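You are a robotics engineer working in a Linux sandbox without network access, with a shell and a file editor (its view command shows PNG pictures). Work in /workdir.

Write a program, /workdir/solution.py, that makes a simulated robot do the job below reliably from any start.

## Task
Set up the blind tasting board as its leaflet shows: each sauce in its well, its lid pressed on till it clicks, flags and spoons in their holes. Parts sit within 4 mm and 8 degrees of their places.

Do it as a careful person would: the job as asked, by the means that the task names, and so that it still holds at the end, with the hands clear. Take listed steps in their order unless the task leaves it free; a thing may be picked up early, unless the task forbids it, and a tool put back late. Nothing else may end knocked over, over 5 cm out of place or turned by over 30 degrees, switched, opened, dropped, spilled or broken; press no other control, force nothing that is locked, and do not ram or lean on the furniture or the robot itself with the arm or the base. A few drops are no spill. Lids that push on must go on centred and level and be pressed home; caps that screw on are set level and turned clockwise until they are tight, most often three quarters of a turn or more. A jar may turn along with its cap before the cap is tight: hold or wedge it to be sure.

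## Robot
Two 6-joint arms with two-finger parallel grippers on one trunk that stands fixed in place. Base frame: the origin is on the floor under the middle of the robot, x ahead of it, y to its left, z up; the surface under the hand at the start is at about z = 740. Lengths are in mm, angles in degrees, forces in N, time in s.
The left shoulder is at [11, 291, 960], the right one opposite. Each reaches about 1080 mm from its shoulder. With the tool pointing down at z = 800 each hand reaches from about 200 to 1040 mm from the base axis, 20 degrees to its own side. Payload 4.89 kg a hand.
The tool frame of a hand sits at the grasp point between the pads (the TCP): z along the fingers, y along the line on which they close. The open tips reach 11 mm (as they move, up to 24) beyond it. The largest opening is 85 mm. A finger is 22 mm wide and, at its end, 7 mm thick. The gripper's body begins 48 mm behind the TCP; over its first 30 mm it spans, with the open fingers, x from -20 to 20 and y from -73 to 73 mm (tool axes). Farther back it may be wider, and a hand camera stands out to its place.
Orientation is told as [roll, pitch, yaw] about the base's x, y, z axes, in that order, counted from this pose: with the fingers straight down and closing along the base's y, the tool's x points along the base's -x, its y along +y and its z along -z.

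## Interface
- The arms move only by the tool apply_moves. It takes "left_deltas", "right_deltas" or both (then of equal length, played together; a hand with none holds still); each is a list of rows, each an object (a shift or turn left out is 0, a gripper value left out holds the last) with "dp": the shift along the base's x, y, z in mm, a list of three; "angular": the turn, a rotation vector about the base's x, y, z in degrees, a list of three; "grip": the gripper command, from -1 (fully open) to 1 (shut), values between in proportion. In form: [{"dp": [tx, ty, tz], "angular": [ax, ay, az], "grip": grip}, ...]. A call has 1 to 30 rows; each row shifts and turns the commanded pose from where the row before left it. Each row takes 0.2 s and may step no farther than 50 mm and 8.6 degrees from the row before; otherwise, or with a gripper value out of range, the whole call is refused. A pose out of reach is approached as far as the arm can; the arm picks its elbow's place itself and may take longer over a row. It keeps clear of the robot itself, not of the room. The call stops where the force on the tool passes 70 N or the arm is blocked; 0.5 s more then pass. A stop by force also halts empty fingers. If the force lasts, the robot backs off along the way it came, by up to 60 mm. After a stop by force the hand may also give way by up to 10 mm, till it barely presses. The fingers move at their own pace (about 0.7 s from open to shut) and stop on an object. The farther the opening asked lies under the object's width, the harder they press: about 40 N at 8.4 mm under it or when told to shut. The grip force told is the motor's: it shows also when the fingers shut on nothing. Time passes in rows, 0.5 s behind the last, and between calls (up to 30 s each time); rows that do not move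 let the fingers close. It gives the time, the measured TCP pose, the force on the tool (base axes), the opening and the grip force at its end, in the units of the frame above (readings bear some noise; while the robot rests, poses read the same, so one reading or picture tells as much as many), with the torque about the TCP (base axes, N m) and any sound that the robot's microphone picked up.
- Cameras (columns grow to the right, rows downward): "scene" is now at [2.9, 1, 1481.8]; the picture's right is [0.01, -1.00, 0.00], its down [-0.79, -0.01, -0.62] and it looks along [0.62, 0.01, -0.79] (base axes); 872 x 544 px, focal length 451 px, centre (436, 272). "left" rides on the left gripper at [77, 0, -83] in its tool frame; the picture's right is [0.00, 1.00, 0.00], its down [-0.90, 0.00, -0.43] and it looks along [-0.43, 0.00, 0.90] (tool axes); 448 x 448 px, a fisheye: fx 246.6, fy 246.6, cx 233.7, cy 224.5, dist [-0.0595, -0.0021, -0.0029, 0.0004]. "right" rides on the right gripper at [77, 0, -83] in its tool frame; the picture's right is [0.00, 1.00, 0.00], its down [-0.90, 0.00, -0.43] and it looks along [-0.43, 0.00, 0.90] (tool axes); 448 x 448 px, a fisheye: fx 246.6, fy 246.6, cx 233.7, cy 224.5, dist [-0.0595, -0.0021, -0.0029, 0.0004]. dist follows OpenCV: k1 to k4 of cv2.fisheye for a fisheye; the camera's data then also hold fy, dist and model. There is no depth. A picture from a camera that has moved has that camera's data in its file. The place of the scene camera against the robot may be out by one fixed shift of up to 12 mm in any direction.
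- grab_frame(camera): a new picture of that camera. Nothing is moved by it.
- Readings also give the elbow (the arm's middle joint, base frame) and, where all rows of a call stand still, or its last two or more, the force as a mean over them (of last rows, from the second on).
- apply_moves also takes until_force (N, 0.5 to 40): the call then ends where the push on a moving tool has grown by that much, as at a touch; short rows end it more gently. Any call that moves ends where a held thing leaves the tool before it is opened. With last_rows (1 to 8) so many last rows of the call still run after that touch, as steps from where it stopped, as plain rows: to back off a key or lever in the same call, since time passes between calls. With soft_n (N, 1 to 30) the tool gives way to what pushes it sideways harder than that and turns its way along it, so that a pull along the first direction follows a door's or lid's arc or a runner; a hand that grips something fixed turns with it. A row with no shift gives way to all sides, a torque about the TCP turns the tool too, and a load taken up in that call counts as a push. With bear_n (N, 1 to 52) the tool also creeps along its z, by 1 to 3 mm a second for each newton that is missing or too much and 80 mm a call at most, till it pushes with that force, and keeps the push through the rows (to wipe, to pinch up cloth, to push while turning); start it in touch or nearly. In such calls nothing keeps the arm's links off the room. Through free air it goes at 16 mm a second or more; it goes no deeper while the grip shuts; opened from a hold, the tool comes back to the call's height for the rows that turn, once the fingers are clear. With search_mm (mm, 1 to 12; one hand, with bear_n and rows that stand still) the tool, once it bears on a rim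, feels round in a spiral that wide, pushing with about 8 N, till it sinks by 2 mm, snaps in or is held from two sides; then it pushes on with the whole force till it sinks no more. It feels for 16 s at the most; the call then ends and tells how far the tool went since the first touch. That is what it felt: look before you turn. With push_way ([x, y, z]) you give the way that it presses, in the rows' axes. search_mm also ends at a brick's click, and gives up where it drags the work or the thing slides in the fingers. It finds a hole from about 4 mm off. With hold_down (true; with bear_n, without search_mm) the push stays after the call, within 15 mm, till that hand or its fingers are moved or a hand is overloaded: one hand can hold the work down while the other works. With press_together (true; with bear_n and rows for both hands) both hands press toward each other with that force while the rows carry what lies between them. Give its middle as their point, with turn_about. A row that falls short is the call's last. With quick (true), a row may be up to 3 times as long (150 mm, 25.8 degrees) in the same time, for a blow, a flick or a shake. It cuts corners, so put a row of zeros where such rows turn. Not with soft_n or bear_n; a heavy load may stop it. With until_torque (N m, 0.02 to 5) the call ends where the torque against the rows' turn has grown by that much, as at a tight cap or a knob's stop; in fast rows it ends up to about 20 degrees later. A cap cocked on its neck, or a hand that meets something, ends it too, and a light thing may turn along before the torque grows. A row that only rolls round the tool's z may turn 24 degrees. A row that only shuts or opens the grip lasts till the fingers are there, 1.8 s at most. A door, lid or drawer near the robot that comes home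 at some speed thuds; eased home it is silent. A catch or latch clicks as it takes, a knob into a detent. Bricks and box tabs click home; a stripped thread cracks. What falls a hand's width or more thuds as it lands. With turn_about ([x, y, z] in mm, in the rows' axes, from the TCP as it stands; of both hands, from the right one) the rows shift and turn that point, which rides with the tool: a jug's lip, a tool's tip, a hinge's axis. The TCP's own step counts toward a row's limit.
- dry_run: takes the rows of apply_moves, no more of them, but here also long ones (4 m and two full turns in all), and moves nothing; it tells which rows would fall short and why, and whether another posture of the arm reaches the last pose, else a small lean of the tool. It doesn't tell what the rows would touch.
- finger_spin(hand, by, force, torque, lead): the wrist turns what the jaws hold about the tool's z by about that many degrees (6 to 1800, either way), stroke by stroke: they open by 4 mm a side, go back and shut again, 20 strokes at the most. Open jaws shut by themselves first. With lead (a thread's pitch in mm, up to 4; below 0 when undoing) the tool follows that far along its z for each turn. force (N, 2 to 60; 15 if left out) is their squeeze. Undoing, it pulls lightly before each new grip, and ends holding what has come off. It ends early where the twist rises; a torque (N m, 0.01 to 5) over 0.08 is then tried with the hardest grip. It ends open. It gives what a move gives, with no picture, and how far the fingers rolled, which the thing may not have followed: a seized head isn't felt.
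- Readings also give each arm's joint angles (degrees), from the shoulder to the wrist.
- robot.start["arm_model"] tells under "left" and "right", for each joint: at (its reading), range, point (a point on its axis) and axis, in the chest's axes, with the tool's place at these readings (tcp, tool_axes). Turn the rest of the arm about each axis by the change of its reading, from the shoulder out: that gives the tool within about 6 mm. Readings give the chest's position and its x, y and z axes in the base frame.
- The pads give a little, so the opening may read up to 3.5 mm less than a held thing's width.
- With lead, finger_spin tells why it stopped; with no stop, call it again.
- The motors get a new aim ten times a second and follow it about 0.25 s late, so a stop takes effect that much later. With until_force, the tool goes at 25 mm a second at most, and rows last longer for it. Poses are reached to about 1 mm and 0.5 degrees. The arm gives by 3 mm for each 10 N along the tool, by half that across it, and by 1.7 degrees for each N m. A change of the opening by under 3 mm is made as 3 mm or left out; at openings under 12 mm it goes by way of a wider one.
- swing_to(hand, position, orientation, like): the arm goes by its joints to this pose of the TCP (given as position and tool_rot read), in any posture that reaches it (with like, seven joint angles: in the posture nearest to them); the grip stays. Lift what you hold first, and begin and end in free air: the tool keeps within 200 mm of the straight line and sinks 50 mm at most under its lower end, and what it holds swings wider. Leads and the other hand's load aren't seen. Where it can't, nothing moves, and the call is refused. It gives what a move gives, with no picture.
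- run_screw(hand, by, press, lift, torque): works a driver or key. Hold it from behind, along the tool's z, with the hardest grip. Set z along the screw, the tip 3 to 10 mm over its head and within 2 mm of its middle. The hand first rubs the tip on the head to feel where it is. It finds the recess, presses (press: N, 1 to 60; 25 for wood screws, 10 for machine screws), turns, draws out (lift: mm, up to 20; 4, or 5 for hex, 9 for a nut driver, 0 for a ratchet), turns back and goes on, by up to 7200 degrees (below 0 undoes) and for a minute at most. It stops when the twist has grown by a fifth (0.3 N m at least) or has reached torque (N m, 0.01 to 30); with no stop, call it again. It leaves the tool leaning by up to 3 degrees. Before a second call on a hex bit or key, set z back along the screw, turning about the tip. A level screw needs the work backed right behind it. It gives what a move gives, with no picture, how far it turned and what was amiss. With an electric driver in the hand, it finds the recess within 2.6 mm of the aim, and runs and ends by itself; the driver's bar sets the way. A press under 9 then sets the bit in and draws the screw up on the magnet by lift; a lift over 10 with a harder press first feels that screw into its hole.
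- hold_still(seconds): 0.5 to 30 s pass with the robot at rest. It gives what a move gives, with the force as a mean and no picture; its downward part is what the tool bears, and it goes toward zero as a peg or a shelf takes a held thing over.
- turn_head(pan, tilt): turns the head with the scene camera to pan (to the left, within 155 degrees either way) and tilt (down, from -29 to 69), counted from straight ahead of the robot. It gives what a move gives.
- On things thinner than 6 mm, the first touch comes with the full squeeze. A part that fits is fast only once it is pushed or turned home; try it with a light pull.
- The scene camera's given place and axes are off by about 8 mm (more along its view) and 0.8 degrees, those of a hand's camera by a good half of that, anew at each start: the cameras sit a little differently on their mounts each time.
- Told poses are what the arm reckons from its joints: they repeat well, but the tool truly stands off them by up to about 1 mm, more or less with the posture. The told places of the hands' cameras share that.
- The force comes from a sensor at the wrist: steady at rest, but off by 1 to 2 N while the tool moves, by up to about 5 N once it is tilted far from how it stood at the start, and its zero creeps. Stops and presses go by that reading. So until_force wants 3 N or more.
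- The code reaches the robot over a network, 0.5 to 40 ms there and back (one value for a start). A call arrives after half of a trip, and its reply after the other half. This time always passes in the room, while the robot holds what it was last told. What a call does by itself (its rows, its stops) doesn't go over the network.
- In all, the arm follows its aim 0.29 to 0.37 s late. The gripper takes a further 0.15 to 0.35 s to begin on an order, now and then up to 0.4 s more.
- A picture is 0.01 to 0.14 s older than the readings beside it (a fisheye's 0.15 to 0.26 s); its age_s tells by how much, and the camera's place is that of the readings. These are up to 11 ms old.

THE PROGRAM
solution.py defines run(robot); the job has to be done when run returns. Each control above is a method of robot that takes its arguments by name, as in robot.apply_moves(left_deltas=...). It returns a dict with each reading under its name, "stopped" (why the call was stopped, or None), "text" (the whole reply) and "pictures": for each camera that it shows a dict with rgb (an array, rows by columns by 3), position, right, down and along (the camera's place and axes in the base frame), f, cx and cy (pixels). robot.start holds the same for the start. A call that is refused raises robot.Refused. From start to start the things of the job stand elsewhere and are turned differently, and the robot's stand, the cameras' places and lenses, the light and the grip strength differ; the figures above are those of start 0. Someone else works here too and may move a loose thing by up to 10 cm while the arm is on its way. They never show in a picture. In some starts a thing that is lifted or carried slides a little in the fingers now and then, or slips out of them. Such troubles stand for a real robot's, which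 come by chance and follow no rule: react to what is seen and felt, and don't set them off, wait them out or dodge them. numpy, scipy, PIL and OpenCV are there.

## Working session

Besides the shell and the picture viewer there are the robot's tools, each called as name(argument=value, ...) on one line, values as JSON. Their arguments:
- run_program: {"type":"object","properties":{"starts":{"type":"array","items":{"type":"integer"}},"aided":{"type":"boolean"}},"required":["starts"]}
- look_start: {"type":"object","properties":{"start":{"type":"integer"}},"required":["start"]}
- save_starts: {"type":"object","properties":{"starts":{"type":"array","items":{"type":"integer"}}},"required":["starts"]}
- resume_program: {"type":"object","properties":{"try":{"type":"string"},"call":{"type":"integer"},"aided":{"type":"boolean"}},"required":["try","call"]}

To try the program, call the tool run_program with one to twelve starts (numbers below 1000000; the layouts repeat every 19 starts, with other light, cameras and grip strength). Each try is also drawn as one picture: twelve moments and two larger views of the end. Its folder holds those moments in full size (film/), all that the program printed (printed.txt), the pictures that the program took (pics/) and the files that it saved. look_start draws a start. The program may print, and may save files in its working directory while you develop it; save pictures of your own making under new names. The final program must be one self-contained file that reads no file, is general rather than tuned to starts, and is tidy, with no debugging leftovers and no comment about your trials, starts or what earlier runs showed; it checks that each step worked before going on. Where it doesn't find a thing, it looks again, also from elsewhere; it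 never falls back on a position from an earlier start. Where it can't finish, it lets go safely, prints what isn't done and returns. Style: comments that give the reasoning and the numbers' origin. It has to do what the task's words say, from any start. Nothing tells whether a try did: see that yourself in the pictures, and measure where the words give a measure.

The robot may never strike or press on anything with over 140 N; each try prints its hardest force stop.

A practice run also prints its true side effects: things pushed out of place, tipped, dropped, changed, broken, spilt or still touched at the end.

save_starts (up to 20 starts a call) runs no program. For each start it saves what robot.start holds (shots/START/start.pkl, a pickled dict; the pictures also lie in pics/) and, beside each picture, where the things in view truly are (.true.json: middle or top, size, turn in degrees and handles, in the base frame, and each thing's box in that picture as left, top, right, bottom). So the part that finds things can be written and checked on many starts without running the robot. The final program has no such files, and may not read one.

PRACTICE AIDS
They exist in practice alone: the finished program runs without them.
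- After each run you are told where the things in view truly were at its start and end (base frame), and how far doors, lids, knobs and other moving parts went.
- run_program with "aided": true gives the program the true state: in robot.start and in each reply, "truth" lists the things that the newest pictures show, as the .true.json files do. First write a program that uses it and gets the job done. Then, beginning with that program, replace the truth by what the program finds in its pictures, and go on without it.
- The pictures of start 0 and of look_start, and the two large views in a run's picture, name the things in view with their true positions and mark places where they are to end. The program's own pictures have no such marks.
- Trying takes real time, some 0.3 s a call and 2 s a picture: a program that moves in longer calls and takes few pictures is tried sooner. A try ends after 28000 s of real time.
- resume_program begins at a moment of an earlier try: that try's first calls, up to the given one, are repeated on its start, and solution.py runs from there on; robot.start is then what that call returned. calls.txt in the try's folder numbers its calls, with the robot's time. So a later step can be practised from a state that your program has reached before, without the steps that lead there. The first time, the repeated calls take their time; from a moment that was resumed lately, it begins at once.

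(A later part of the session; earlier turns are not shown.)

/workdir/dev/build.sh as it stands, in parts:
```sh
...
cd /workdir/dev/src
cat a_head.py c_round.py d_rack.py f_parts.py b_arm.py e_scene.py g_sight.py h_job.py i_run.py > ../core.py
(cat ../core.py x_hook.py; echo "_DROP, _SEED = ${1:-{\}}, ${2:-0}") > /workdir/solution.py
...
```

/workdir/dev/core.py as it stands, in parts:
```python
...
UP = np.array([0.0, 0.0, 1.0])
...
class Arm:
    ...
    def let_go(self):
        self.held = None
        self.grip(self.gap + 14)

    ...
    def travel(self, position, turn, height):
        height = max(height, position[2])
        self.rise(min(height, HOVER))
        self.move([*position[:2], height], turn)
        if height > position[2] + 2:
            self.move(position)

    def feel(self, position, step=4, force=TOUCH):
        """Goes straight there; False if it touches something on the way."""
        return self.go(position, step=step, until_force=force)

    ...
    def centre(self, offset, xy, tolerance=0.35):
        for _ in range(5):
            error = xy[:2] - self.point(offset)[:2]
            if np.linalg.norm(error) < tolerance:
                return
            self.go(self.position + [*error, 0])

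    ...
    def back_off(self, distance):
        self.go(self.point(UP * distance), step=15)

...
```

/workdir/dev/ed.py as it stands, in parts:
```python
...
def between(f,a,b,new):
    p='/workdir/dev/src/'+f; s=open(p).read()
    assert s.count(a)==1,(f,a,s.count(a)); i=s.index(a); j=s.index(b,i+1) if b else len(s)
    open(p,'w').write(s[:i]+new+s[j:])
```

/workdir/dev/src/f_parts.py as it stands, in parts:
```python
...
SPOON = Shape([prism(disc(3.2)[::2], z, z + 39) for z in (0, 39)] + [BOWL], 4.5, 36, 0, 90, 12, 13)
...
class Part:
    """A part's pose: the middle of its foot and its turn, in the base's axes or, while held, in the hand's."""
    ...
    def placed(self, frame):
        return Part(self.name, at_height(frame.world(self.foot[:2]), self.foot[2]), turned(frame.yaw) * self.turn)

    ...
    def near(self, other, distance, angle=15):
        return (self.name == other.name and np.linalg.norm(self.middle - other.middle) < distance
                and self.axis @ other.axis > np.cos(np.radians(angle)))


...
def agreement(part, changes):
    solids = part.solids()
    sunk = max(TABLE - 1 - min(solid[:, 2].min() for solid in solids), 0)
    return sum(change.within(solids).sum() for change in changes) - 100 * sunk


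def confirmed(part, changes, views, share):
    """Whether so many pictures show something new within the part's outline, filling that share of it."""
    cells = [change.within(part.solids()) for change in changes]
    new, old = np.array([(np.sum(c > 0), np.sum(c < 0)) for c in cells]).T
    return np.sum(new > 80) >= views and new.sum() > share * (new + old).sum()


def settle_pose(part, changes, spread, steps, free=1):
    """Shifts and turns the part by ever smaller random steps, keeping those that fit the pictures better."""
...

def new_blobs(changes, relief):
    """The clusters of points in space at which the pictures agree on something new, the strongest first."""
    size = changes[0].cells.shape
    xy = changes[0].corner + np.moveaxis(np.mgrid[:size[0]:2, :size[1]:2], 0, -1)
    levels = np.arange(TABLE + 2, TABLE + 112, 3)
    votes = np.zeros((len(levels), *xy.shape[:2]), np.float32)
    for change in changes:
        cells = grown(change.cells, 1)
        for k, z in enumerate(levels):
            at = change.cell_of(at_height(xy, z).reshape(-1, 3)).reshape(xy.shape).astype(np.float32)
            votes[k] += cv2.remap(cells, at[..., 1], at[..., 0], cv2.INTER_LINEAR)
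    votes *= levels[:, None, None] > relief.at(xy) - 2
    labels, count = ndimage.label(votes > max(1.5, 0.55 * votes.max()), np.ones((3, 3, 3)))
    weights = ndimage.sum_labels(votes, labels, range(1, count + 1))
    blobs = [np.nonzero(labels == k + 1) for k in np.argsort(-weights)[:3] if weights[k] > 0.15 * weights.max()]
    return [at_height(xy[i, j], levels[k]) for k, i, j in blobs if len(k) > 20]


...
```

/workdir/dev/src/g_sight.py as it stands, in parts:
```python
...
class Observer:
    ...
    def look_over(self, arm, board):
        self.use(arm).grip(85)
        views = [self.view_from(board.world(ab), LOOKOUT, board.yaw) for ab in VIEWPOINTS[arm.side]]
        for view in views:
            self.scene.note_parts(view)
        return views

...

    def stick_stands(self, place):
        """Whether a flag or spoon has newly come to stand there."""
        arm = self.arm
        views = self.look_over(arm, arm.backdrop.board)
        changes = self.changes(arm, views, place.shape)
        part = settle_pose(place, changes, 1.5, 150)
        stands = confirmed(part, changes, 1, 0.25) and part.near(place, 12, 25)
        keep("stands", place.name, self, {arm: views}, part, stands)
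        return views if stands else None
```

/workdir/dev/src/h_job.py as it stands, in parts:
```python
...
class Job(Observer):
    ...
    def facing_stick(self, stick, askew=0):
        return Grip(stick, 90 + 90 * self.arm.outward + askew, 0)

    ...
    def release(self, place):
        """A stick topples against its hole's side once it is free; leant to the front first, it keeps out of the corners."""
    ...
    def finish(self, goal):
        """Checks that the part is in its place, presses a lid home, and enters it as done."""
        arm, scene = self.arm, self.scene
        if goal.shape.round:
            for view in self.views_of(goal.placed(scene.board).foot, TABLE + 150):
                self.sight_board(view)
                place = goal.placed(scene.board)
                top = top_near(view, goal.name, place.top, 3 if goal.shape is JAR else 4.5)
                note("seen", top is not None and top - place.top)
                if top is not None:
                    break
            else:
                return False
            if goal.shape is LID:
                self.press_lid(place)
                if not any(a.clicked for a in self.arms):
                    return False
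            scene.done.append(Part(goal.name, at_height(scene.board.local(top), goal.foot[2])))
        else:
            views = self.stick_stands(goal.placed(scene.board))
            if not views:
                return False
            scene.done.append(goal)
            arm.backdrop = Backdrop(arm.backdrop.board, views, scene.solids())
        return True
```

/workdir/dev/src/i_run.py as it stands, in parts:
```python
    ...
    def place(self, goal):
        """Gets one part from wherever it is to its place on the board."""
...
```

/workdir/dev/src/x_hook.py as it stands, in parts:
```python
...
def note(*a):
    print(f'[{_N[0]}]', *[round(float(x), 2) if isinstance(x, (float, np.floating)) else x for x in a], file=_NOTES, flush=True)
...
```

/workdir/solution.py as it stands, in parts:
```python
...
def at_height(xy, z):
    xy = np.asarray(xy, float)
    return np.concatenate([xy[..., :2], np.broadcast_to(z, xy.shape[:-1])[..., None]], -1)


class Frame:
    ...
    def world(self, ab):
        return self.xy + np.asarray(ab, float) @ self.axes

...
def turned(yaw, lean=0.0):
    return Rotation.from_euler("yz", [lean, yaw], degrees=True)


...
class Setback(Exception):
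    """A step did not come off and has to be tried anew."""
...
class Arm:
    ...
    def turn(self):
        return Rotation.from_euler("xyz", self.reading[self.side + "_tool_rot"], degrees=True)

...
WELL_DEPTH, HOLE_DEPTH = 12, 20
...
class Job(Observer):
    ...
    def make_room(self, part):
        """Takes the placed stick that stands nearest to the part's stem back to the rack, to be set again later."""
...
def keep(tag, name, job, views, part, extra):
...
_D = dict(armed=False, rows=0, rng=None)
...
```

```bash
cd /workdir/dev; cat > e1.py <<'E'
from ed import *
between('h_job.py','        self.release(place)\n\n    def release','    def press_lid','''        arm.let_go()
        arm.back_off(30)

    def stand_up(self, spoon):
        """Nudges a spoon upright: the fingers close in to a millimetre from its bowl's edges, then from its faces."""
        arm = self.arm
        for askew, opening, cage in ((90 * arm.outward, 42, 24), (0, 24, 7)):
            grip = self.facing_stick(spoon, askew)
            arm.grip(opening)
            arm.travel(grip.tcp + UP * 40, grip.turn, grip.tcp[2] + 40)
            if arm.feel(grip.tcp + UP * 10):
                arm.centre(-UP * 20, spoon.foot)
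                arm.grip(cage)
                note("cage", arm.gap)
                arm.grip(opening)
            arm.back_off(30)

''')
E
cat ed.py
```

```text
def sub(f,*pairs):
    p='/workdir/dev/src/'+f; s=open(p).read()
    for a,b in pairs:
        assert s.count(a)==1,(f,a,s.count(a)); s=s.replace(a,b)
    open(p,'w').write(s)
def between(f,a,b,new):
    p='/workdir/dev/src/'+f; s=open(p).read()
    assert s.count(a)==1,(f,a,s.count(a)); i=s.index(a); j=s.index(b,i+1) if b else len(s)
    open(p,'w').write(s[:i]+new+s[j:])
```

```bash
cd /workdir/dev; cat >> e1.py <<'E'
sub('h_job.py',('''            views = self.stick_stands(goal.placed(scene.board))
            if not views:
                return False
''','''            place = goal.placed(scene.board)
            for nudges_left in (3, 2, 1, 0):
                views = self.look_over(arm, arm.backdrop.board)
                changes = self.changes(arm, views, goal.shape)
                keep("stands", place.name, self, {arm: views}, place, stands(place, changes))
                if not stands(place, changes):
                    return False
                if not (nudges_left and goal.shape is SPOON and leans_both_ways(place, changes)):
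                    break
                self.stand_up(place)
'''))
between('g_sight.py','\n    def stick_stands',None,'')
sub('f_parts.py',('def new_blobs(','''def stands(stick, changes):
    """Whether a flag or spoon has newly come to stand there."""
    seen = settle_pose(stick, changes, 1.5, 150)
    return confirmed(seen, changes, 1, 0.25) and seen.near(stick, 12, 25)


def leans_both_ways(stick, changes):
    pivot = stick.foot + UP * HOLE_DEPTH / 2

    def fit(lean):
        tip = Rotation.from_rotvec(stick.turn.apply([*lean, 0]), degrees=True)
        return agreement(Part(stick.name, pivot + tip.apply(stick.foot - pivot), tip * stick.turn), changes)

    return min(abs(max(np.mgrid[-5:5.1:0.5, -5:5.1:0.5].reshape(2, -1).T, key=fit))) > 1.6


def new_blobs('''))
sub('i_run.py',('''        self.release(place)
''','''        arm.let_go()
        arm.back_off(30)
        if goal.shape is SPOON:
            self.stand_up(place)
'''))
E
python e1.py && cat build.sh && bash build.sh '{"jar":0.1,"lid":0.1,"stick":0.35}' 7 && cd .. && python -c "import solution" && grep -n "release\|stick_stands" solution.py
```

```text
# build.sh ['{"jar":.5}' [seed]]
cd /workdir/dev/src
cat a_head.py c_round.py d_rack.py f_parts.py b_arm.py e_scene.py g_sight.py h_job.py i_run.py > ../core.py
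(cat ../core.py x_hook.py; echo "_DROP, _SEED = ${1:-{\}}, ${2:-0}") > /workdir/solution.py
python -m py_compile /workdir/solution.py && tail -1 /workdir/solution.py
_DROP, _SEED = {"jar":0.1,"lid":0.1,"stick":0.35}, 7
```

```bash
cd /workdir; cat >> solution.py <<'E'
_pick = Job.pick_stick
def _pick2(self, place):
    if place.name == 'black' and not _D.get('room') and _D['rng'].random() < 0.4 and not _D['armed']:
        _D['room'] = True
        note('TEST make_room')
        self.slot = next(p for p in self.scene.racked if p.name == 'black')
        self.make_room(Part('black', at_height(self.scene.board.world((0, -90)), 800), turned(0, 90)))
        self.slot = None
        raise Setback('test')
    _pick(self, place)
Job.pick_stick = _pick2
E
python -m py_compile solution.py; df -h /workdir | tail -1; rm -f runs/01[0-7]*/log.pkl
```

```text
/dev/vda        252G  7.9G   74G  10% /
```

run_program(starts=[30,31,32,33,34,35,36,37,38,39], aided=true)

```text
start 30: the program crashed; ended at 1195 s after 900 calls; force stops 0; side effects: none; picture: runs/021_start30/film.png
truly, at the start (base frame, mm): barbecue sauce sample middle [562.0, -257.0, 760.0], turned 84.0 degrees; pink flag middle [525.0, 91.0, 786.0], turned -91.0 degrees; mustard sample middle [526.0, -173.0, 760.0], turned 45.0 degrees; blue flag middle [524.0, 223.0, 786.0], turned -91.0 degrees; ketchup sample middle [276.0, 86.0, 760.0], turned -149.0 degrees; white flag middle [521.0, 0.0, 786.0], turned -91.0 degrees; relish sample middle [335.0, -189.0, 760.0], turned 12.0 degrees; purple flag middle [527.0, 176.0, 786.0], turned -91.0 degrees; burger sauce sample middle [246.0, -216.0, 760.0], turned -119.0 degrees; black flag middle [522.0, 44.0, 786.0], turned -91.0 degrees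; mayonnaise sample middle [260.0, 8.0, 760.0], turned 145.0 degrees; teal flag middle [523.0, 132.0, 786.0], turned -91.0 degrees; tasting spoon middle [521.0, -43.0, 798.0], turned -91.0 degrees; tasting spoon middle [520.0, -87.0, 798.0], turned -91.0 degrees; sample lid middle [268.0, 180.0, 746.0], turned -38.0 degrees; sample lid middle [273.0, 301.0, 746.0], turned -47.0 degrees
truly, at the end (base frame, mm): barbecue sauce sample middle [435.0, 179.0, 774.0], turned 83.0 degrees; pink flag middle [435.0, 139.0, 788.0], turned -90.0 degrees; mustard sample middle [434.0, 88.0, 774.0], turned 78.0 degrees; blue flag middle [435.0, 47.0, 788.0], turned -90.0 degrees; ketchup sample middle [434.0, -4.0, 774.0], turned -145.0 degrees; white flag middle [522.0, -1.0, 786.0], turned -91.0 degrees; relish sample middle [369.0, 180.0, 774.0], turned 12.0 degrees; purple flag middle [528.0, 176.0, 786.0], turned -91.0 degrees; burger sauce sample middle [369.0, 88.0, 774.0], turned -119.0 degrees; black flag middle [521.0, 44.0, 786.0], turned -91.0 degrees; mayonnaise sample middle [371.0, -4.0, 774.0], turned 145.0 degrees; teal flag middle [370.0, -49.0, 788.0], turned -90.0 degrees; tasting spoon middle [521.0, -42.0, 798.0], turned -91.0 degrees; tasting spoon middle [520.0, -86.0, 798.0], turned -91.0 degrees; sample lid middle [434.0, -4.0, 793.0], turned -54.0 degrees; sample lid middle [371.0, -4.0, 793.0], turned -47.0 degrees
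Traceback (most recent call last):
  File "solution.py", line 1750, in run
    _run(p)
    ~~~~^^^
  File "solution.py", line 1677, in run
    if reason := job.attempt(job.place, goal):
                 ~~~~~~~~~~~^^^^^^^^^^^^^^^^^
  File "solution.py", line 1732, in _att
    return _attempt(self, step, *args)
  File "solution.py", line 1643, in attempt
    reason = self.trouble_with(step, *args)
  File "solution.py", line 1631, in trouble_with
    step(*args)
    ~~~~^^^^^^^
  File "solution.py", line 1619, in place
    self.rescue(part, place)
    ~~~~~~~~~~~^^^^^^^^^^^^^
  File "solution.py", line 1472, in rescue
    self.make_room(part)
    ~~~~~~~~~~~~~~^^^^^^
  File "solution.py", line 1497, in make_room
    taken = [p.foot[:2] for p in (*scene.racked, self.slot)]
             ^^^^^^
AttributeError: 'NoneType' object has no attribute 'foot'

start 31: the program ran to its end; ended at 1979 s after 1344 calls; force stops 0; side effects: none; picture: runs/021_start31/film.png
truly, at the start (base frame, mm): barbecue sauce sample middle [429.0, -130.0, 760.0], turned -40.0 degrees; pink flag middle [595.0, 98.0, 786.0], turned -94.0 degrees; mustard sample middle [440.0, -232.0, 760.0], turned 95.0 degrees; blue flag middle [602.0, 230.0, 786.0], turned -94.0 degrees; ketchup sample middle [299.0, -76.0, 760.0], turned -100.0 degrees; white flag middle [587.0, 7.0, 786.0], turned -94.0 degrees; relish sample middle [504.0, -133.0, 760.0], turned 104.0 degrees; purple flag middle [602.0, 182.0, 786.0], turned -94.0 degrees; burger sauce sample middle [303.0, 97.0, 760.0], turned 170.0 degrees; black flag middle [590.0, 50.0, 786.0], turned -94.0 degrees; mayonnaise sample middle [366.0, -215.0, 760.0], turned 35.0 degrees; teal flag middle [596.0, 138.0, 786.0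], turned -94.0 degrees; tasting spoon middle [584.0, -36.0, 798.0], turned -94.0 degrees; tasting spoon middle [581.0, -79.0, 798.0], turned -94.0 degrees; sample lid middle [620.0, 387.0, 746.0], turned -46.0 degrees; sample lid middle [490.0, 344.0, 746.0], turned -58.0 degrees
truly, at the end (base frame, mm): barbecue sauce sample middle [484.0, 230.0, 774.0], turned -71.0 degrees; pink flag middle [484.0, 189.0, 788.0], turned -90.0 degrees; mustard sample middle [484.0, 137.0, 774.0], turned -178.0 degrees; blue flag middle [484.0, 95.0, 788.0], turned -90.0 degrees; ketchup sample middle [484.0, 46.0, 774.0], turned -102.0 degrees; white flag middle [483.0, 1.0, 788.0], turned -90.0 degrees; relish sample middle [421.0, 230.0, 774.0], turned 104.0 degrees; purple flag middle [419.0, 185.0, 788.0], turned -89.0 degrees; burger sauce sample middle [420.0, 138.0, 774.0], turned -160.0 degrees; black flag middle [418.0, 94.0, 788.0], turned -90.0 degrees; mayonnaise sample middle [421.0, 46.0, 774.0], turned 34.0 degrees; teal flag middle [420.0, 1.0, 788.0], turned -90.0 degrees; tasting spoon middle [420.0, -35.0, 800.0], turned -90.0 degrees; tasting spoon middle [484.0, -37.0, 800.0], turned -90.0 degrees; sample lid middle [420.0, 138.0, 793.0], turned -46.0 degrees; sample lid middle [484.0, 137.0, 793.0], turned -58.0 degrees

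start 32: the program ran to its end; ended at 2164 s after 1424 calls; force stops 0; side effects: none; picture: runs/021_start32/film.png
truly, at the start (base frame, mm): barbecue sauce sample middle [632.0, -20.0, 760.0], turned 107.0 degrees; pink flag middle [540.0, 150.0, 786.0], turned -89.0 degrees; mustard sample middle [505.0, -104.0, 760.0], turned 2.0 degrees; blue flag middle [536.0, 282.0, 786.0], turned -89.0 degrees; ketchup sample middle [342.0, -130.0, 760.0], turned -118.0 degrees; white flag middle [540.0, 58.0, 786.0], turned -89.0 degrees; relish sample middle [454.0, -210.0, 760.0], turned 66.0 degrees; purple flag middle [540.0, 234.0, 786.0], turned -89.0 degrees; burger sauce sample middle [279.0, -215.0, 760.0], turned 43.0 degrees; black flag middle [539.0, 102.0, 786.0], turned -89.0 degrees; mayonnaise sample middle [254.0, -49.0, 760.0], turned 62.0 degrees; teal flag middle [538.0, 190.0, 786.0], turned -89.0 degrees; tasting spoon middle [541.0, 16.0, 798.0], turned -89.0 degrees; tasting spoon middle [541.0, -28.0, 798.0], turned -89.0 degrees; sample lid middle [266.0, 155.0, 746.0], turned -123.0 degrees; sample lid middle [338.0, 358.0, 746.0], turned -123.0 degrees
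truly, at the end (base frame, mm): barbecue sauce sample middle [434.0, 230.0, 774.0], turned 124.0 degrees; pink flag middle [436.0, 188.0, 788.0], turned -90.0 degrees; mustard sample middle [434.0, 137.0, 774.0], turned 4.0 degrees; blue flag middle [434.0, 97.0, 788.0], turned -90.0 degrees; ketchup sample middle [434.0, 45.0, 774.0], turned -117.0 degrees; white flag middle [513.0, 25.0, 754.0], turned -94.0 degrees; relish sample middle [370.0, 229.0, 774.0], turned 96.0 degrees; purple flag middle [370.0, 185.0, 788.0], turned -90.0 degrees; burger sauce sample middle [369.0, 138.0, 774.0], turned 34.0 degrees; black flag middle [370.0, 93.0, 788.0], turned -90.0 degrees; mayonnaise sample middle [370.0, 46.0, 774.0], turned 56.0 degrees; teal flag middle [371.0, 1.0, 788.0], turned -90.0 degrees; tasting spoon middle [434.0, -40.0, 800.0], turned -89.0 degrees; tasting spoon middle [371.0, -35.0, 800.0], turned -90.0 degrees; sample lid middle [434.0, 45.0, 793.0], turned -168.0 degrees; sample lid middle [434.0, 230.0, 793.0], turned -127.0 degrees
Not done: the white flag: it lies out of reach

start 33: the program ran to its end; ended at 1763 s after 1225 calls; force stops 0; side effects: none; picture: runs/021_start33/film.png
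truly, at the start (base frame, mm): barbecue sauce sample middle [684.0, -66.0, 760.0], turned 148.0 degrees; pink flag middle [588.0, -74.0, 786.0], turned -82.0 degrees; mustard sample middle [333.0, -351.0, 760.0], turned 171.0 degrees; blue flag middle [567.0, 56.0, 786.0], turned -82.0 degrees; ketchup sample middle [478.0, -291.0, 760.0], turned -67.0 degrees; white flag middle [599.0, -165.0, 786.0], turned -82.0 degrees; relish sample middle [319.0, -78.0, 760.0], turned 111.0 degrees; purple flag middle [577.0, 9.0, 786.0], turned -82.0 degrees; burger sauce sample middle [346.0, -221.0, 760.0], turned -92.0 degrees; black flag middle [593.0, -122.0, 786.0], turned -82.0 degrees; mayonnaise sample middle [437.0, -203.0, 760.0], turned -115.0 degrees; teal flag middle [580.0, -35.0, 786.0], turned -82.0 degrees; tasting spoon middle [606.0, -207.0, 798.0], turned -82.0 degrees; tasting spoon middle [612.0, -251.0, 798.0], turned -82.0 degrees; sample lid middle [609.0, 257.0, 746.0], turned 179.0 degrees; sample lid middle [415.0, 244.0, 746.0], turned -65.0 degrees
truly, at the end (base frame, mm): barbecue sauce sample middle [484.0, 129.0, 774.0], turned 174.0 degrees; pink flag middle [484.0, 89.0, 788.0], turned -90.0 degrees; mustard sample middle [484.0, 39.0, 774.0], turned 124.0 degrees; blue flag middle [483.0, -4.0, 788.0], turned -90.0 degrees; ketchup sample middle [485.0, -54.0, 774.0], turned -67.0 degrees; white flag middle [454.0, -112.0, 769.0], turned -157.0 degrees; relish sample middle [420.0, 131.0, 774.0], turned 112.0 degrees; purple flag middle [419.0, 85.0, 788.0], turned -90.0 degrees; burger sauce sample middle [420.0, 38.0, 774.0], turned -93.0 degrees; black flag middle [422.0, -6.0, 788.0], turned 89.0 degrees; mayonnaise sample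 middle [420.0, -55.0, 774.0], turned -161.0 degrees; teal flag middle [420.0, -99.0, 788.0], turned -90.0 degrees; tasting spoon middle [484.0, -136.0, 800.0], turned -90.0 degrees; tasting spoon middle [420.0, -137.0, 800.0], turned -90.0 degrees; sample lid middle [420.0, -55.0, 793.0], turned -137.0 degrees; sample lid middle [484.0, 129.0, 793.0], turned -65.0 degrees
Not checked for its turn: the white flag: the fingers did not close on it

start 34: the program ran to its end; ended at 2232 s after 1533 calls; force stops 0; side effects: none; picture: runs/021_start34/film.png
truly, at the start (base frame, mm): barbecue sauce sample middle [331.0, -140.0, 760.0], turned 23.0 degrees; pink flag middle [611.0, 115.0, 786.0], turned -93.0 degrees; mustard sample middle [566.0, -248.0, 760.0], turned 7.0 degrees; blue flag middle [615.0, 247.0, 786.0], turned -93.0 degrees; ketchup sample middle [323.0, -239.0, 760.0], turned 81.0 degrees; white flag middle [605.0, 24.0, 786.0], turned -93.0 degrees; relish sample middle [458.0, -163.0, 760.0], turned -111.0 degrees; purple flag middle [616.0, 199.0, 786.0], turned -93.0 degrees; burger sauce sample middle [303.0, 77.0, 760.0], turned -172.0 degrees; black flag middle [606.0, 67.0, 786.0], turned -93.0 degrees; mayonnaise sample middle [582.0, -126.0, 760.0], turned -158.0 degrees; teal flag middle [611.0, 155.0, 786.0], turned -93.0 degrees; tasting spoon middle [603.0, -19.0, 798.0], turned -93.0 degrees; tasting spoon middle [601.0, -63.0, 798.0], turned -93.0 degrees; sample lid middle [539.0, 400.0, 746.0], turned 91.0 degrees; sample lid middle [340.0, 385.0, 746.0], turned -136.0 degrees
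truly, at the end (base frame, mm): barbecue sauce sample middle [386.0, -7.0, 786.0], turned 35.0 degrees; pink flag middle [484.0, 189.0, 788.0], turned -90.0 degrees; mustard sample middle [484.0, 138.0, 774.0], turned 11.0 degrees; blue flag middle [444.0, 104.0, 776.0], turned 78.0 degrees; ketchup sample middle [484.0, 46.0, 774.0], turned 111.0 degrees; white flag middle [485.0, 1.0, 788.0], turned -90.0 degrees; relish sample middle [420.0, 229.0, 774.0], turned -111.0 degrees; purple flag middle [419.0, 189.0, 788.0], turned -90.0 degrees; burger sauce sample middle [420.0, 138.0, 774.0], turned -172.0 degrees; black flag middle [421.0, 97.0, 788.0], turned -90.0 degrees; mayonnaise sample middle [420.0, 46.0, 774.0], turned 172.0 degrees; teal flag middle [420.0, 1.0, 788.0], turned -90.0 degrees; tasting spoon middle [484.0, -37.0, 800.0], turned -89.0 degrees; tasting spoon middle [420.0, -40.0, 800.0], turned -90.0 degrees; sample lid middle [420.0, 229.0, 793.0], turned 106.0 degrees; sample lid middle [420.0, 138.0, 793.0], turned -136.0 degrees
Not done: the barbecue jar: it is no longer where it was
Not done: the lid of the barbecue jar: its jar is not in its well
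Not checked for its turn: the blue flag: the fingers did not close on it

start 35: the program ran to its end; ended at 2298 s after 1488 calls; force stops 0; side effects: none; picture: runs/021_start35/film.png
truly, at the start (base frame, mm): barbecue sauce sample middle [480.0, -248.0, 760.0], turned 104.0 degrees; pink flag middle [567.0, 185.0, 786.0], turned -88.0 degrees; mustard sample middle [643.0, -75.0, 760.0], turned -23.0 degrees; blue flag middle [560.0, 317.0, 786.0], turned -88.0 degrees; ketchup sample middle [303.0, 174.0, 760.0], turned -49.0 degrees; white flag middle [569.0, 94.0, 786.0], turned -88.0 degrees; relish sample middle [557.0, -249.0, 760.0], turned -8.0 degrees; purple flag middle [565.0, 270.0, 786.0], turned -88.0 degrees; burger sauce sample middle [563.0, -158.0, 760.0], turned -48.0 degrees; black flag middle [567.0, 138.0, 786.0], turned -88.0 degrees; mayonnaise sample middle [287.0, -120.0, 760.0], turned -76.0 degrees; teal flag middle [564.0, 226.0, 786.0], turned -88.0 degrees; tasting spoon middle [571.0, 52.0, 798.0], turned -88.0 degrees; tasting spoon middle [572.0, 8.0, 798.0], turned -88.0 degrees; sample lid middle [302.0, 339.0, 746.0], turned 103.0 degrees; sample lid middle [373.0, 416.0, 746.0], turned -62.0 degrees
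truly, at the end (base frame, mm): barbecue sauce sample middle [484.0, 230.0, 774.0], turned 120.0 degrees; pink flag middle [484.0, 185.0, 788.0], turned -90.0 degrees; mustard sample middle [484.0, 138.0, 774.0], turned -23.0 degrees; blue flag middle [485.0, 96.0, 788.0], turned -90.0 degrees; ketchup sample middle [483.0, 46.0, 774.0], turned -56.0 degrees; white flag middle [485.0, 4.0, 788.0], turned -90.0 degrees; relish sample middle [420.0, 229.0, 774.0], turned -4.0 degrees; purple flag middle [421.0, 189.0, 788.0], turned -90.0 degrees; burger sauce sample middle [421.0, 138.0, 774.0], turned -47.0 degrees; black flag middle [529.0, 128.0, 743.0], turned 3.0 degrees; mayonnaise sample middle [420.0, 45.0, 774.0], turned -76.0 degrees; teal flag middle [421.0, 1.0, 788.0], turned -90.0 degrees; tasting spoon middle [485.0, -40.0, 800.0], turned -90.0 degrees; tasting spoon middle [420.0, -36.0, 800.0], turned -89.0 degrees; sample lid middle [484.0, 230.0, 793.0], turned 58.0 degrees; sample lid middle [420.0, 45.0, 793.0], turned -62.0 degrees
Not done: the black flag: it lies out of reach

start 36: the program ran to its end; ended at 1913 s after 1338 calls; force stops 0; side effects: none; picture: runs/021_start36/film.png
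truly, at the start (base frame, mm): barbecue sauce sample middle [265.0, 64.0, 760.0], turned 22.0 degrees; pink flag middle [507.0, 143.0, 786.0], turned -90.0 degrees; mustard sample middle [636.0, -303.0, 760.0], turned 159.0 degrees; blue flag middle [504.0, 275.0, 786.0], turned -90.0 degrees; ketchup sample middle [282.0, -54.0, 760.0], turned -139.0 degrees; white flag middle [505.0, 51.0, 786.0], turned -90.0 degrees; relish sample middle [386.0, -231.0, 760.0], turned 76.0 degrees; purple flag middle [508.0, 227.0, 786.0], turned -90.0 degrees; burger sauce sample middle [282.0, -216.0, 760.0], turned 125.0 degrees; black flag middle [505.0, 95.0, 786.0], turned -90.0 degrees; mayonnaise sample middle [526.0, -227.0, 760.0], turned -13.0 degrees; teal flag middle [505.0, 183.0, 786.0], turned -90.0 degrees; tasting spoon middle [505.0, 9.0, 798.0], turned -90.0 degrees; tasting spoon middle [505.0, -35.0, 798.0], turned -90.0 degrees; sample lid middle [268.0, 216.0, 746.0], turned 45.0 degrees; sample lid middle [331.0, 329.0, 746.0], turned 85.0 degrees
truly, at the end (base frame, mm): barbecue sauce sample middle [434.0, 179.0, 774.0], turned -24.0 degrees; pink flag middle [434.0, 135.0, 788.0], turned -90.0 degrees; mustard sample middle [434.0, 87.0, 774.0], turned 159.0 degrees; blue flag middle [433.0, 47.0, 788.0], turned -90.0 degrees; ketchup sample middle [433.0, -4.0, 774.0], turned -139.0 degrees; white flag middle [433.0, -45.0, 788.0], turned -90.0 degrees; relish sample middle [369.0, 179.0, 774.0], turned 76.0 degrees; purple flag middle [370.0, 135.0, 788.0], turned -90.0 degrees; burger sauce sample middle [370.0, 87.0, 774.0], turned 124.0 degrees; black flag middle [370.0, 43.0, 788.0], turned -90.0 degrees; mayonnaise sample middle [370.0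, -5.0, 774.0], turned -13.0 degrees; teal flag middle [371.0, -49.0, 788.0], turned -90.0 degrees; tasting spoon middle [368.0, -88.0, 800.0], turned -90.0 degrees; tasting spoon middle [434.0, -86.0, 800.0], turned -90.0 degrees; sample lid middle [434.0, 87.0, 793.0], turned 60.0 degrees; sample lid middle [370.0, -5.0, 793.0], turned 102.0 degrees

start 37: the program ran to its end; ended at 2059 s after 1329 calls; force stops 0; side effects: none; picture: runs/021_start37/film.png
truly, at the start (base frame, mm): barbecue sauce sample middle [557.0, -208.0, 760.0], turned -6.0 degrees; pink flag middle [600.0, 87.0, 786.0], turned -90.0 degrees; mustard sample middle [674.0, 42.0, 760.0], turned -90.0 degrees; blue flag middle [598.0, 219.0, 786.0], turned -90.0 degrees; ketchup sample middle [310.0, -108.0, 760.0], turned 86.0 degrees; white flag middle [598.0, -4.0, 786.0], turned -90.0 degrees; relish sample middle [475.0, -221.0, 760.0], turned -65.0 degrees; purple flag middle [601.0, 172.0, 786.0], turned -90.0 degrees; burger sauce sample middle [318.0, -311.0, 760.0], turned 138.0 degrees; black flag middle [598.0, 40.0, 786.0], turned -90.0 degrees; mayonnaise sample middle [641.0, -309.0, 760.0], turned 98.0 degrees; teal flag middle [598.0, 128.0, 786.0], turned -90.0 degrees; tasting spoon middle [598.0, -47.0, 798.0], turned -90.0 degrees; tasting spoon middle [598.0, -91.0, 798.0], turned -90.0 degrees; sample lid middle [449.0, 303.0, 746.0], turned 164.0 degrees; sample lid middle [304.0, -16.0, 746.0], turned -55.0 degrees
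truly, at the end (base frame, mm): barbecue sauce sample middle [484.0, 130.0, 774.0], turned 9.0 degrees; pink flag middle [485.0, 89.0, 788.0], turned -90.0 degrees; mustard sample middle [484.0, 37.0, 774.0], turned -86.0 degrees; blue flag middle [485.0, -7.0, 788.0], turned -90.0 degrees; ketchup sample middle [484.0, -53.0, 774.0], turned 86.0 degrees; white flag middle [484.0, -99.0, 788.0], turned -90.0 degrees; relish sample middle [419.0, 130.0, 774.0], turned -65.0 degrees; purple flag middle [421.0, 85.0, 788.0], turned -90.0 degrees; burger sauce sample middle [420.0, 37.0, 774.0], turned 137.0 degrees; black flag middle [421.0, -3.0, 788.0], turned -90.0 degrees; mayonnaise sample middle [421.0, -54.0, 774.0], turned 98.0 degrees; teal flag middle [421.0, -99.0, 788.0], turned -90.0 degrees; tasting spoon middle [485.0, -136.0, 800.0], turned -91.0 degrees; tasting spoon middle [421.0, -137.0, 800.0], turned -90.0 degrees; sample lid middle [484.0, 130.0, 793.0], turned 179.0 degrees; sample lid middle [484.0, -53.0, 793.0], turned -10.0 degrees
Not done: the lid of the mayonnaise jar: the fingers did not close on it

start 38: the program ran to its end; ended at 1721 s after 1226 calls; force stops 0; side effects: none; picture: runs/021_start38/film.png
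truly, at the start (base frame, mm): barbecue sauce sample middle [428.0, -156.0, 760.0], turned -122.0 degrees; pink flag middle [696.0, 5.0, 786.0], turned -94.0 degrees; mustard sample middle [775.0, -54.0, 760.0], turned -137.0 degrees; blue flag middle [703.0, 137.0, 786.0], turned -94.0 degrees; ketchup sample middle [423.0, -245.0, 760.0], turned -167.0 degrees; white flag middle [688.0, -86.0, 786.0], turned -94.0 degrees; relish sample middle [764.0, -266.0, 760.0], turned 95.0 degrees; purple flag middle [704.0, 89.0, 786.0], turned -94.0 degrees; burger sauce sample middle [493.0, -257.0, 760.0], turned 111.0 degrees; black flag middle [691.0, -42.0, 786.0], turned -94.0 degrees; mayonnaise sample middle [616.0, -267.0, 760.0], turned 169.0 degrees; teal flag middle [697.0, 45.0, 786.0], turned -94.0 degrees; tasting spoon middle [686.0, -128.0, 798.0], turned -94.0 degrees; tasting spoon middle [682.0, -172.0, 798.0], turned -94.0 degrees; sample lid middle [715.0, 254.0, 746.0], turned -80.0 degrees; sample lid middle [409.0, -64.0, 746.0], turned -96.0 degrees
truly, at the end (base frame, mm): barbecue sauce sample middle [585.0, 130.0, 774.0], turned -169.0 degrees; pink flag middle [584.0, 89.0, 788.0], turned -90.0 degrees; mustard sample middle [584.0, 38.0, 774.0], turned -136.0 degrees; blue flag middle [582.0, -3.0, 788.0], turned -90.0 degrees; ketchup sample middle [585.0, -54.0, 774.0], turned -170.0 degrees; white flag middle [585.0, -99.0, 788.0], turned -90.0 degrees; relish sample middle [520.0, 130.0, 774.0], turned 95.0 degrees; purple flag middle [520.0, 85.0, 788.0], turned -90.0 degrees; burger sauce sample middle [521.0, 39.0, 774.0], turned 111.0 degrees; black flag middle [520.0, -7.0, 788.0], turned -90.0 degrees; mayonnaise sample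 middle [521.0, -54.0, 774.0], turned 168.0 degrees; teal flag middle [520.0, -99.0, 788.0], turned -90.0 degrees; tasting spoon middle [518.0, -138.0, 800.0], turned -89.0 degrees; tasting spoon middle [584.0, -137.0, 800.0], turned -89.0 degrees; sample lid middle [521.0, 39.0, 793.0], turned -110.0 degrees; sample lid middle [585.0, -54.0, 793.0], turned -127.0 degrees

start 39: the program ran to its end; ended at 1893 s after 1298 calls; force stops 0; side effects: none; picture: runs/021_start39/film.png
truly, at the start (base frame, mm): barbecue sauce sample middle [427.0, -169.0, 760.0], turned -19.0 degrees; pink flag middle [608.0, 88.0, 786.0], turned -75.0 degrees; mustard sample middle [330.0, -252.0, 760.0], turned 175.0 degrees; blue flag middle [572.0, 215.0, 786.0], turned -75.0 degrees; ketchup sample middle [626.0, -190.0, 760.0], turned 31.0 degrees; white flag middle [630.0, -1.0, 786.0], turned -75.0 degrees; relish sample middle [513.0, -262.0, 760.0], turned -79.0 degrees; purple flag middle [588.0, 170.0, 786.0], turned -75.0 degrees; burger sauce sample middle [296.0, 17.0, 760.0], turned -168.0 degrees; black flag middle [619.0, 42.0, 786.0], turned -75.0 degrees; mayonnaise sample middle [317.0, -110.0, 760.0], turned 102.0 degrees; teal flag middle [596.0, 127.0, 786.0], turned -75.0 degrees; tasting spoon middle [642.0, -41.0, 798.0], turned -75.0 degrees; tasting spoon middle [653.0, -84.0, 798.0], turned -75.0 degrees; sample lid middle [303.0, 158.0, 746.0], turned -119.0 degrees; sample lid middle [397.0, 359.0, 746.0], turned -55.0 degrees
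truly, at the end (base frame, mm): barbecue sauce sample middle [484.0, 179.0, 774.0], turned 26.0 degrees; pink flag middle [484.0, 139.0, 788.0], turned -90.0 degrees; mustard sample middle [484.0, 88.0, 774.0], turned 176.0 degrees; blue flag middle [485.0, 47.0, 788.0], turned -90.0 degrees; ketchup sample middle [484.0, -5.0, 774.0], turned 31.0 degrees; white flag middle [484.0, -45.0, 788.0], turned -90.0 degrees; relish sample middle [420.0, 179.0, 774.0], turned -79.0 degrees; purple flag middle [420.0, 139.0, 788.0], turned -90.0 degrees; burger sauce sample middle [420.0, 87.0, 774.0], turned -168.0 degrees; black flag middle [420.0, 43.0, 788.0], turned -90.0 degrees; mayonnaise sample middle [421.0, -4.0, 774.0], turned 94.0 degrees; teal flag middle [420.0, -45.0, 788.0], turned -90.0 degrees; tasting spoon middle [421.0, -88.0, 800.0], turned -90.0 degrees; tasting spoon middle [484.0, -87.0, 800.0], turned -89.0 degrees; sample lid middle [484.0, -5.0, 793.0], turned -164.0 degrees; sample lid middle [421.0, -4.0, 793.0], turned -40.0 degrees
```

```bash
cd /workdir/dev; python ns.py '021_start3[02]' | cut -c1-260 | head -120
```

```text
## 021_start30 TRACEBACK
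   lid burger sauce : STOP !of the fingers L598(z793 t0/0 e265 up) 
   black flag : !place black test L899(z786 t4/140 e134) 
## 021_start32 
   mayonnaise : DROP 
   burger sauce : DROP search 
   lid barbecue : DROP L578(z795 t0/0 e1) 
   white flag : DROP L804(z754 t90/88 e3) !out of reach L824(z754 t90/86 e3) !out of reach L846(z754 t90/87 e3) !out of reach L869(z754 t90/86 e3) !out of reach L891(z754 t90/85 e3) !out of reach L913(z754 t90/86 e3) !out of reach ...
   pink flag : DROP L1044(z802 t90/90 e2) grab over 
   black flag : !place black test L1177(None) 
   back spoon : DROP search 
```

```bash
cd /workdir/runs; grep -A14 "TEST make" 021_start30/notes.txt | cut -c1-330; echo; grep -A40 "===== the white flag" 021_start32/notes.txt | cut -c1-300 | head -14;  grep -A14 "TEST make" 021_start32/notes.txt | cut -c1-330
```

```text
[862] TEST make_room
[872] lowered -0.2 aim [ 0.07 -0.14]
[874] made room white
[874] SETBACK place black test
[899] locate black (array([437.53, 148.03, 793.83]), 'tilt', 140, 'axis', array([ 0.27,  0.59, -0.76])) extra [] TRUTH [([521.0, 44.0, 786.0], 4, -91.0)]
[900] Traceback (most recent call last):
  File "solution.py", line 1750, in run
    _run(p)
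    ~~~~^^^
  File "solution.py", line 1677, in run
    if reason := job.attempt(job.place, goal):
                 ~~~~~~~~~~~^^^^^^^^^^^^^^^^^
  File "solution.py", line 1732, in _att
    return _attempt(self, step, *args)
  File "solution.py", line 1643, in attempt

[747] ===== the white flag
[753] rack -25 [0.16 0.37] -0.04
[767] rack -25 [-0.01  0.03] 0.09
[775] picked white hole None [  0.52  -0.   -85.5 ] 4.8
[776] FORCED DROP white row 2 of 11 end [435.5    3.38 778.1 ]
[778] SETBACK place white it slipped out of the fingers
[804] locate white (array([514.27,  27.29, 756.18]), 'tilt', 88, 'axis', array([-0.03, -1.  ,  0.03])) extra [] TRUTH [([513.0, 25.0, 754.0], 90, -94.0)]
[805] SETBACK place white it lies out of reach
[824] locate white (array([514.52,  26.59, 755.64]), 'tilt', 86, 'axis', array([-0.05, -1.  ,  0.07])) extra [] TRUTH [([513.0, 25.0, 754.0], 90, -94.0)]
[825] SETBACK place white it lies out of reach
[846] locate white (array([515.32,  26.46, 754.6 ]), 'tilt', 87, 'axis', array([-0.04, -1.  ,  0.06])) extra [] TRUTH [([513.0, 25.0, 754.0], 90, -94.0)]
[847] SETBACK place white it lies out of reach
[869] locate white (array([514.65,  27.55, 755.51]), 'tilt', 86, 'axis', array([-0.05, -1.  ,  0.07])) extra [] TRUTH [([513.0, 25.0, 754.0], 90, -94.0)]
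[870] SETBACK place white it lies out of reach
[1137] TEST make_room
[1151] lowered 0.1 aim [ 0.36 -0.5 ]
[1153] made room blue
[1153] SETBACK place black test
[1177] locate black None extra [] TRUTH [([538.0, 102.0, 786.0], 4, -89.0)]
[1191] rack -25 [-0.18 -0.04] -0.03
[1199] picked black hole [-0.01 -0.29] [ -0.9  -0.  -86.1] 4.8
[1210] lowered -0.09 aim [0.38 0.32]
[1223] stands black (array([370.57,  95.1 , 788.  ]), 'tilt', 0, 'axis', array([0., 0., 1.])) extra True TRUTH [([370.0, 93.0, 788.0], 4, -90.0)]
[1223] ===== the blue flag
[1227] rack -25 [ 0.01 -0.08] 0.04
[1235] picked blue hole [-0.16 -0.29] [ -0.33  -0.   -84.4 ] 4.8
[1243] board from higher up True
[1254] lowered 5.4 aim [ 0.22 -0.22]
[1255] STOP stopped in row 3 (left hand): it sank and bears again, or is held from two sides; the commanded pose is now the measured one
```

```bash
cd /workdir/dev; cat kc.py | head -30; python kv.py 021_start30 899 p
```

```text
"""kc.py run:n ...: one row for each case, raw crops about the fitted part from the three best views"""
from kv import *
ims=[];lab=[]; cache={}
for a in sys.argv[1:]:
    run,n=a.split(':'); run=run.replace('_','_start')
    if run not in cache: cache[run]=load(run)[1]
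    e=[e for e in cache[run] if e['n']==int(n)][0]; C,V=mkchanges(e); part=mkpart(e['part'])
    order=sorted(range(len(V)),key=lambda k:np.linalg.norm(V[k].position-part.middle)+1000*(not V[k].shows(part.middle)))[:3]
    for k in order:
        v,c=V[k],C[k]; r=75; ij=c.cell_of(part.middle[None])[0]
        P=Plan(v,Frame(*(c.corner+ij),0),(r,r),BOARD_TOP,0.7).rgb.clip(0,255).astype(np.uint8)
        m=np.zeros(c.cells.shape+(3,),np.uint8); m[...,0]=c.cells.clip(0)*255; m[...,2]=(-c.cells).clip(0)*120; m[c.cells==0]=70
        mask=c.covered(part.solids(),0).astype(np.uint8); m[cv2.dilate(mask,np.ones((3,3)))-mask>0]=(0,255,0)
        i,j=ij.astype(int); m=cv2.resize(np.pad(m,((300,300),(300,300),(0,0)))[i+300-r:i+300+r,j+300-r:j+300+r],P.shape[:2])
        ims+=[P[::-1,::-1],m[::-1,::-1]]; lab+=[a+' '+e['name'],'']
sheet(ims,6,labels=lab)
```

```bash
cd /workdir/dev; python ns.py '021_start3[13-9]' | cut -c1-330
```

```text
## 021_start31 
   mustard : DROP L153(z787 t90/90 e2) grab over down 
   lid barbecue : DROP L593(z793 t0/0 e185 up) 
   pink flag : DROP L921(z788 t4/3 e1) 
   black flag : DROP L1019(z743 t90/89 e1) !out of reach L1064(z743 t90/91 e0) grab over 
## 021_start33 
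   mustard : !close on it DROP 
   black flag : DROP L953(z769 t90/94 e3) grab over search 
   front spoon : search !close on it !close on it !close on it !close on it !close on it !close on it !close on it !close on it !close on it 
## 021_start34 
   barbecue : !of the fingers DROP !where it was !where it was !where it was !where it was !where it was !where it was !where it was 
   lid barbecue : !in its well !in its well !in its well !in its well !in its well !in its well !in its well !in its well !in its well 
   white flag : DROP L967(z788 t4/4 e1) 
   blue flag : DROP L1043(z788 t4/4 e3) 
   black flag : DROP L1179(z769 t90/93 e2) grab over 
   purple flag : DROP L1283(z788 t5/5 e1) 
   front spoon : DROP L1377(None) search !close on it !close on it !close on it !close on it !close on it !close on it !close on it !close on it !close on it 
## 021_start35 
   relish : !close on it 
   white flag : DROP L753(z788 t4/4 e3) 
   pink flag : STOP !of the fingers 
   black flag : DROP L940(z743 t90/89 e1) !out of reach L979(z743 t90/89 e1) !out of reach L1018(z743 t90/89 e1) !out of reach L1041(z743 t90/89 e1) !out of reach L1064(z743 t90/89 e1) !out of reach L1087(z743 t90/89 e1) !out of reach ...
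   pink flag : DROP L1230(z788 t4/3 e3) 
   purple flag : DROP L1302(z788 t4/5 e2) 
   back spoon : DROP L1359(z769 t90/86 e5) grab over search 
## 021_start36 
   lid mayonnaise : !close on it L520(z746 t0/0 e4 up) 
   pink flag : DROP L800(z797 t45/44 e1) grab 
   black flag : !place black test L920(None) 
   white flag : DROP L1016(z788 t4/4 e1) 
## 021_start37 
   lid mayonnaise : !close on it L504(z793 t0/0 e320 up) STOP !close on it L536(z793 t0/0 e320 up) STOP !close on it L567(z793 t0/0 e313 up) !close on it L600(z793 t0/0 e316 up) !close on it L631(z793 t0/0 e316 up) !close on it ...
   blue flag : DROP L925(z788 t4/3 e2) 
   pink flag : DROP L993(z788 t3/3 e2) 
   black flag : DROP search 
   back spoon : DROP L1184(z757 t109/109 e2) grab over search 
## 021_start38 
   ketchup : !close on it DROP search 
   pink flag : DROP L868(z788 t4/4 e1) 
   black flag : !place black test L972(None) 
   white flag : DROP search 
## 021_start39 
   mayonnaise : DROP L238(z774 t0/180 e1) grab !hands cannot meet down search 
   blue flag : DROP L811(z788 t5/6 e2) 
   teal flag : DROP L917(z788 t4/4 e1) 
   black flag : !place black test L975(None) 
   white flag : DROP search 
   purple flag : DROP L1127(z788 t4/4 e1) 
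```

```bash
cd /workdir/runs; grep -A12 "===== the lid of the mayonnaise" 021_start37/notes.txt | cut -c1-420; echo; grep -A14 "===== the barbecue" 021_start34/notes.txt | cut -c1-330; echo; grep -A22 "===== the black flag" 021_start33/notes.txt | cut -c1-250
```

```text
[456] ===== the lid of the mayonnaise jar
[473] grip left cost 15.44 ready True passable False [ 0.  0. 45.] [  0.   0. -24.] 53
[480] SETBACK place lid the fingers did not close on it
[504] locate lid (array([287.84, 379.68, 753.1 ]), 'tilt', 0, 'axis', array([0., 0., 1.])) extra [array([286.59, 381.26, 746.  ])] TRUTH [([484.0, 130.0, 793.0], 0, 179.0)]
[506] grip left cost 10.62 ready True passable False [ 0.91 14.97 -3.46] [  2.41   0.   -26.01] 38
[511] STOP stopped in row 1 (left hand): the held thing left the tool; the commanded pose is now the measured one
[512] SETBACK place lid the fingers did not close on it
[536] locate lid (array([286.76, 378.75, 753.21]), 'tilt', 0, 'axis', array([0., 0., 1.])) extra [array([286.  , 379.96, 746.  ])] TRUTH [([484.0, 130.0, 793.0], 0, 179.0)]
[538] grip left cost 11.4 ready True passable False [-6.84 13.35 27.12] [  2.41   0.   -26.01] 36
[543] STOP stopped in row 1 (left hand): the held thing left the tool; the commanded pose is now the measured one
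[544] SETBACK place lid the fingers did not close on it
[567] locate lid (array([288.27, 372.2 , 758.21]), 'tilt', 0, 'axis', array([0., 0., 1.])) extra [array([285.79, 377.25, 746.  ])] TRUTH [([484.0, 130.0, 793.0], 0, 179.0)]
[569] grip left cost 11.58 ready True passable False [  8.02  12.68 -32.32] [  2.41   0.   -26.01] 37

[139] ===== the barbecue jar
[157] grip right cost 3.45 ready True passable False [ -0.  -0. -45.] [  0.    0.  -37.5] 72
[165] load [ 1.39 -0.06  0.  ] 17.12 0.94
[167] SETBACK place barbecue it slipped out of the fingers
[191] upright [ 330.89 -140.1   760.5 ]
[198] grip right cost 3.8 ready True passable False [ -0.  -0. -75.] [  0.    0.  -37.5] 72
[206] load [ 0.45 -0.68  0.  ] 17.09 0.98
[208] FORCED DROP barbecue row 8 of 30 end [388.58  -2.02 778.9 ]
[210] SETBACK place barbecue it slipped out of the fingers
[236] upright [374.42 -17.77 760.5 ]
[256] SETBACK place barbecue it is no longer where it was
[303] SETBACK place barbecue it is no longer where it was
[340] SETBACK place barbecue it is no longer where it was
[378] SETBACK place barbecue it is no longer where it was
[417] SETBACK place barbecue it is no longer where it was

[913] ===== the black flag
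[918] rack -25 [-0.2  -0.04] -0.02
[926] picked black hole [ 0.44 -0.37] [  0.73   0.   -86.1 ] 4.8
[927] FORCED DROP black row 4 of 18 end [418.6   -5.19 778.1 ]
[929] SETBACK place black it slipped out of the fingers
[953] locate black (array([ 517.68, -109.95,  766.67]), 'tilt', 94, 'axis', array([-0.97, -0.25, -0.07])) extra [] TRUTH [([517.0, -109.0, 769.0], 90, -76.0)]
[955] grip right cost 24.88 ready False passable True [ 0.    0.   14.29] [ 12.96   0.   -11.04] 94
[960] rescued 4.8 [ 13.09   0.   -11.71]
[963] meet -14.0 [ 47.13   0.   -90.  ] [-47.13   0.    -0.57]
[970] taken over 4.8 [0.5, -1.4, 0.8]
[985] lowered 17.9 aim [-0.19 -0.27]
[986] searched [ -0.3  -0.7 -19.6] [0.0, 4.6, 9.7]
[1005] stands black (array([419.45,  -5.69, 788.  ]), 'tilt', 0, 'axis', array([0., 0., 1.])) extra True TRUTH [([422.0, -6.0, 788.0], 4, 89.0)]
[1005] ===== the purple flag
[1009] rack -25 [-0.06 -0.34] 0.05
[1017] picked purple hole [-0.21  0.28] [ -0.36   0.   -84.  ] 4.8
[1025] lowered -0.1 aim [-0.11  0.02]
[1039] stands purple (array([419.41,  86.43, 788.  ]), 'tilt', 0, 'axis', array([0., 0., 1.])) extra True TRUTH [([419.0, 85.0, 788.0], 3, -90.0)]
[1039] ===== the back spoon
[1057] rack -25 [0.43 0.37] 0.02
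[1065] picked spoon hole [-0.11 -0.35] [   0.16   -0.   -102.9 ] 4.5
[1076] lowered 18.8 aim [0.46 0.48]
[1077] STOP stopped in row 3 (right hand): it sank and bears again, or is held from two sides; the commanded pose is now the measured one
```

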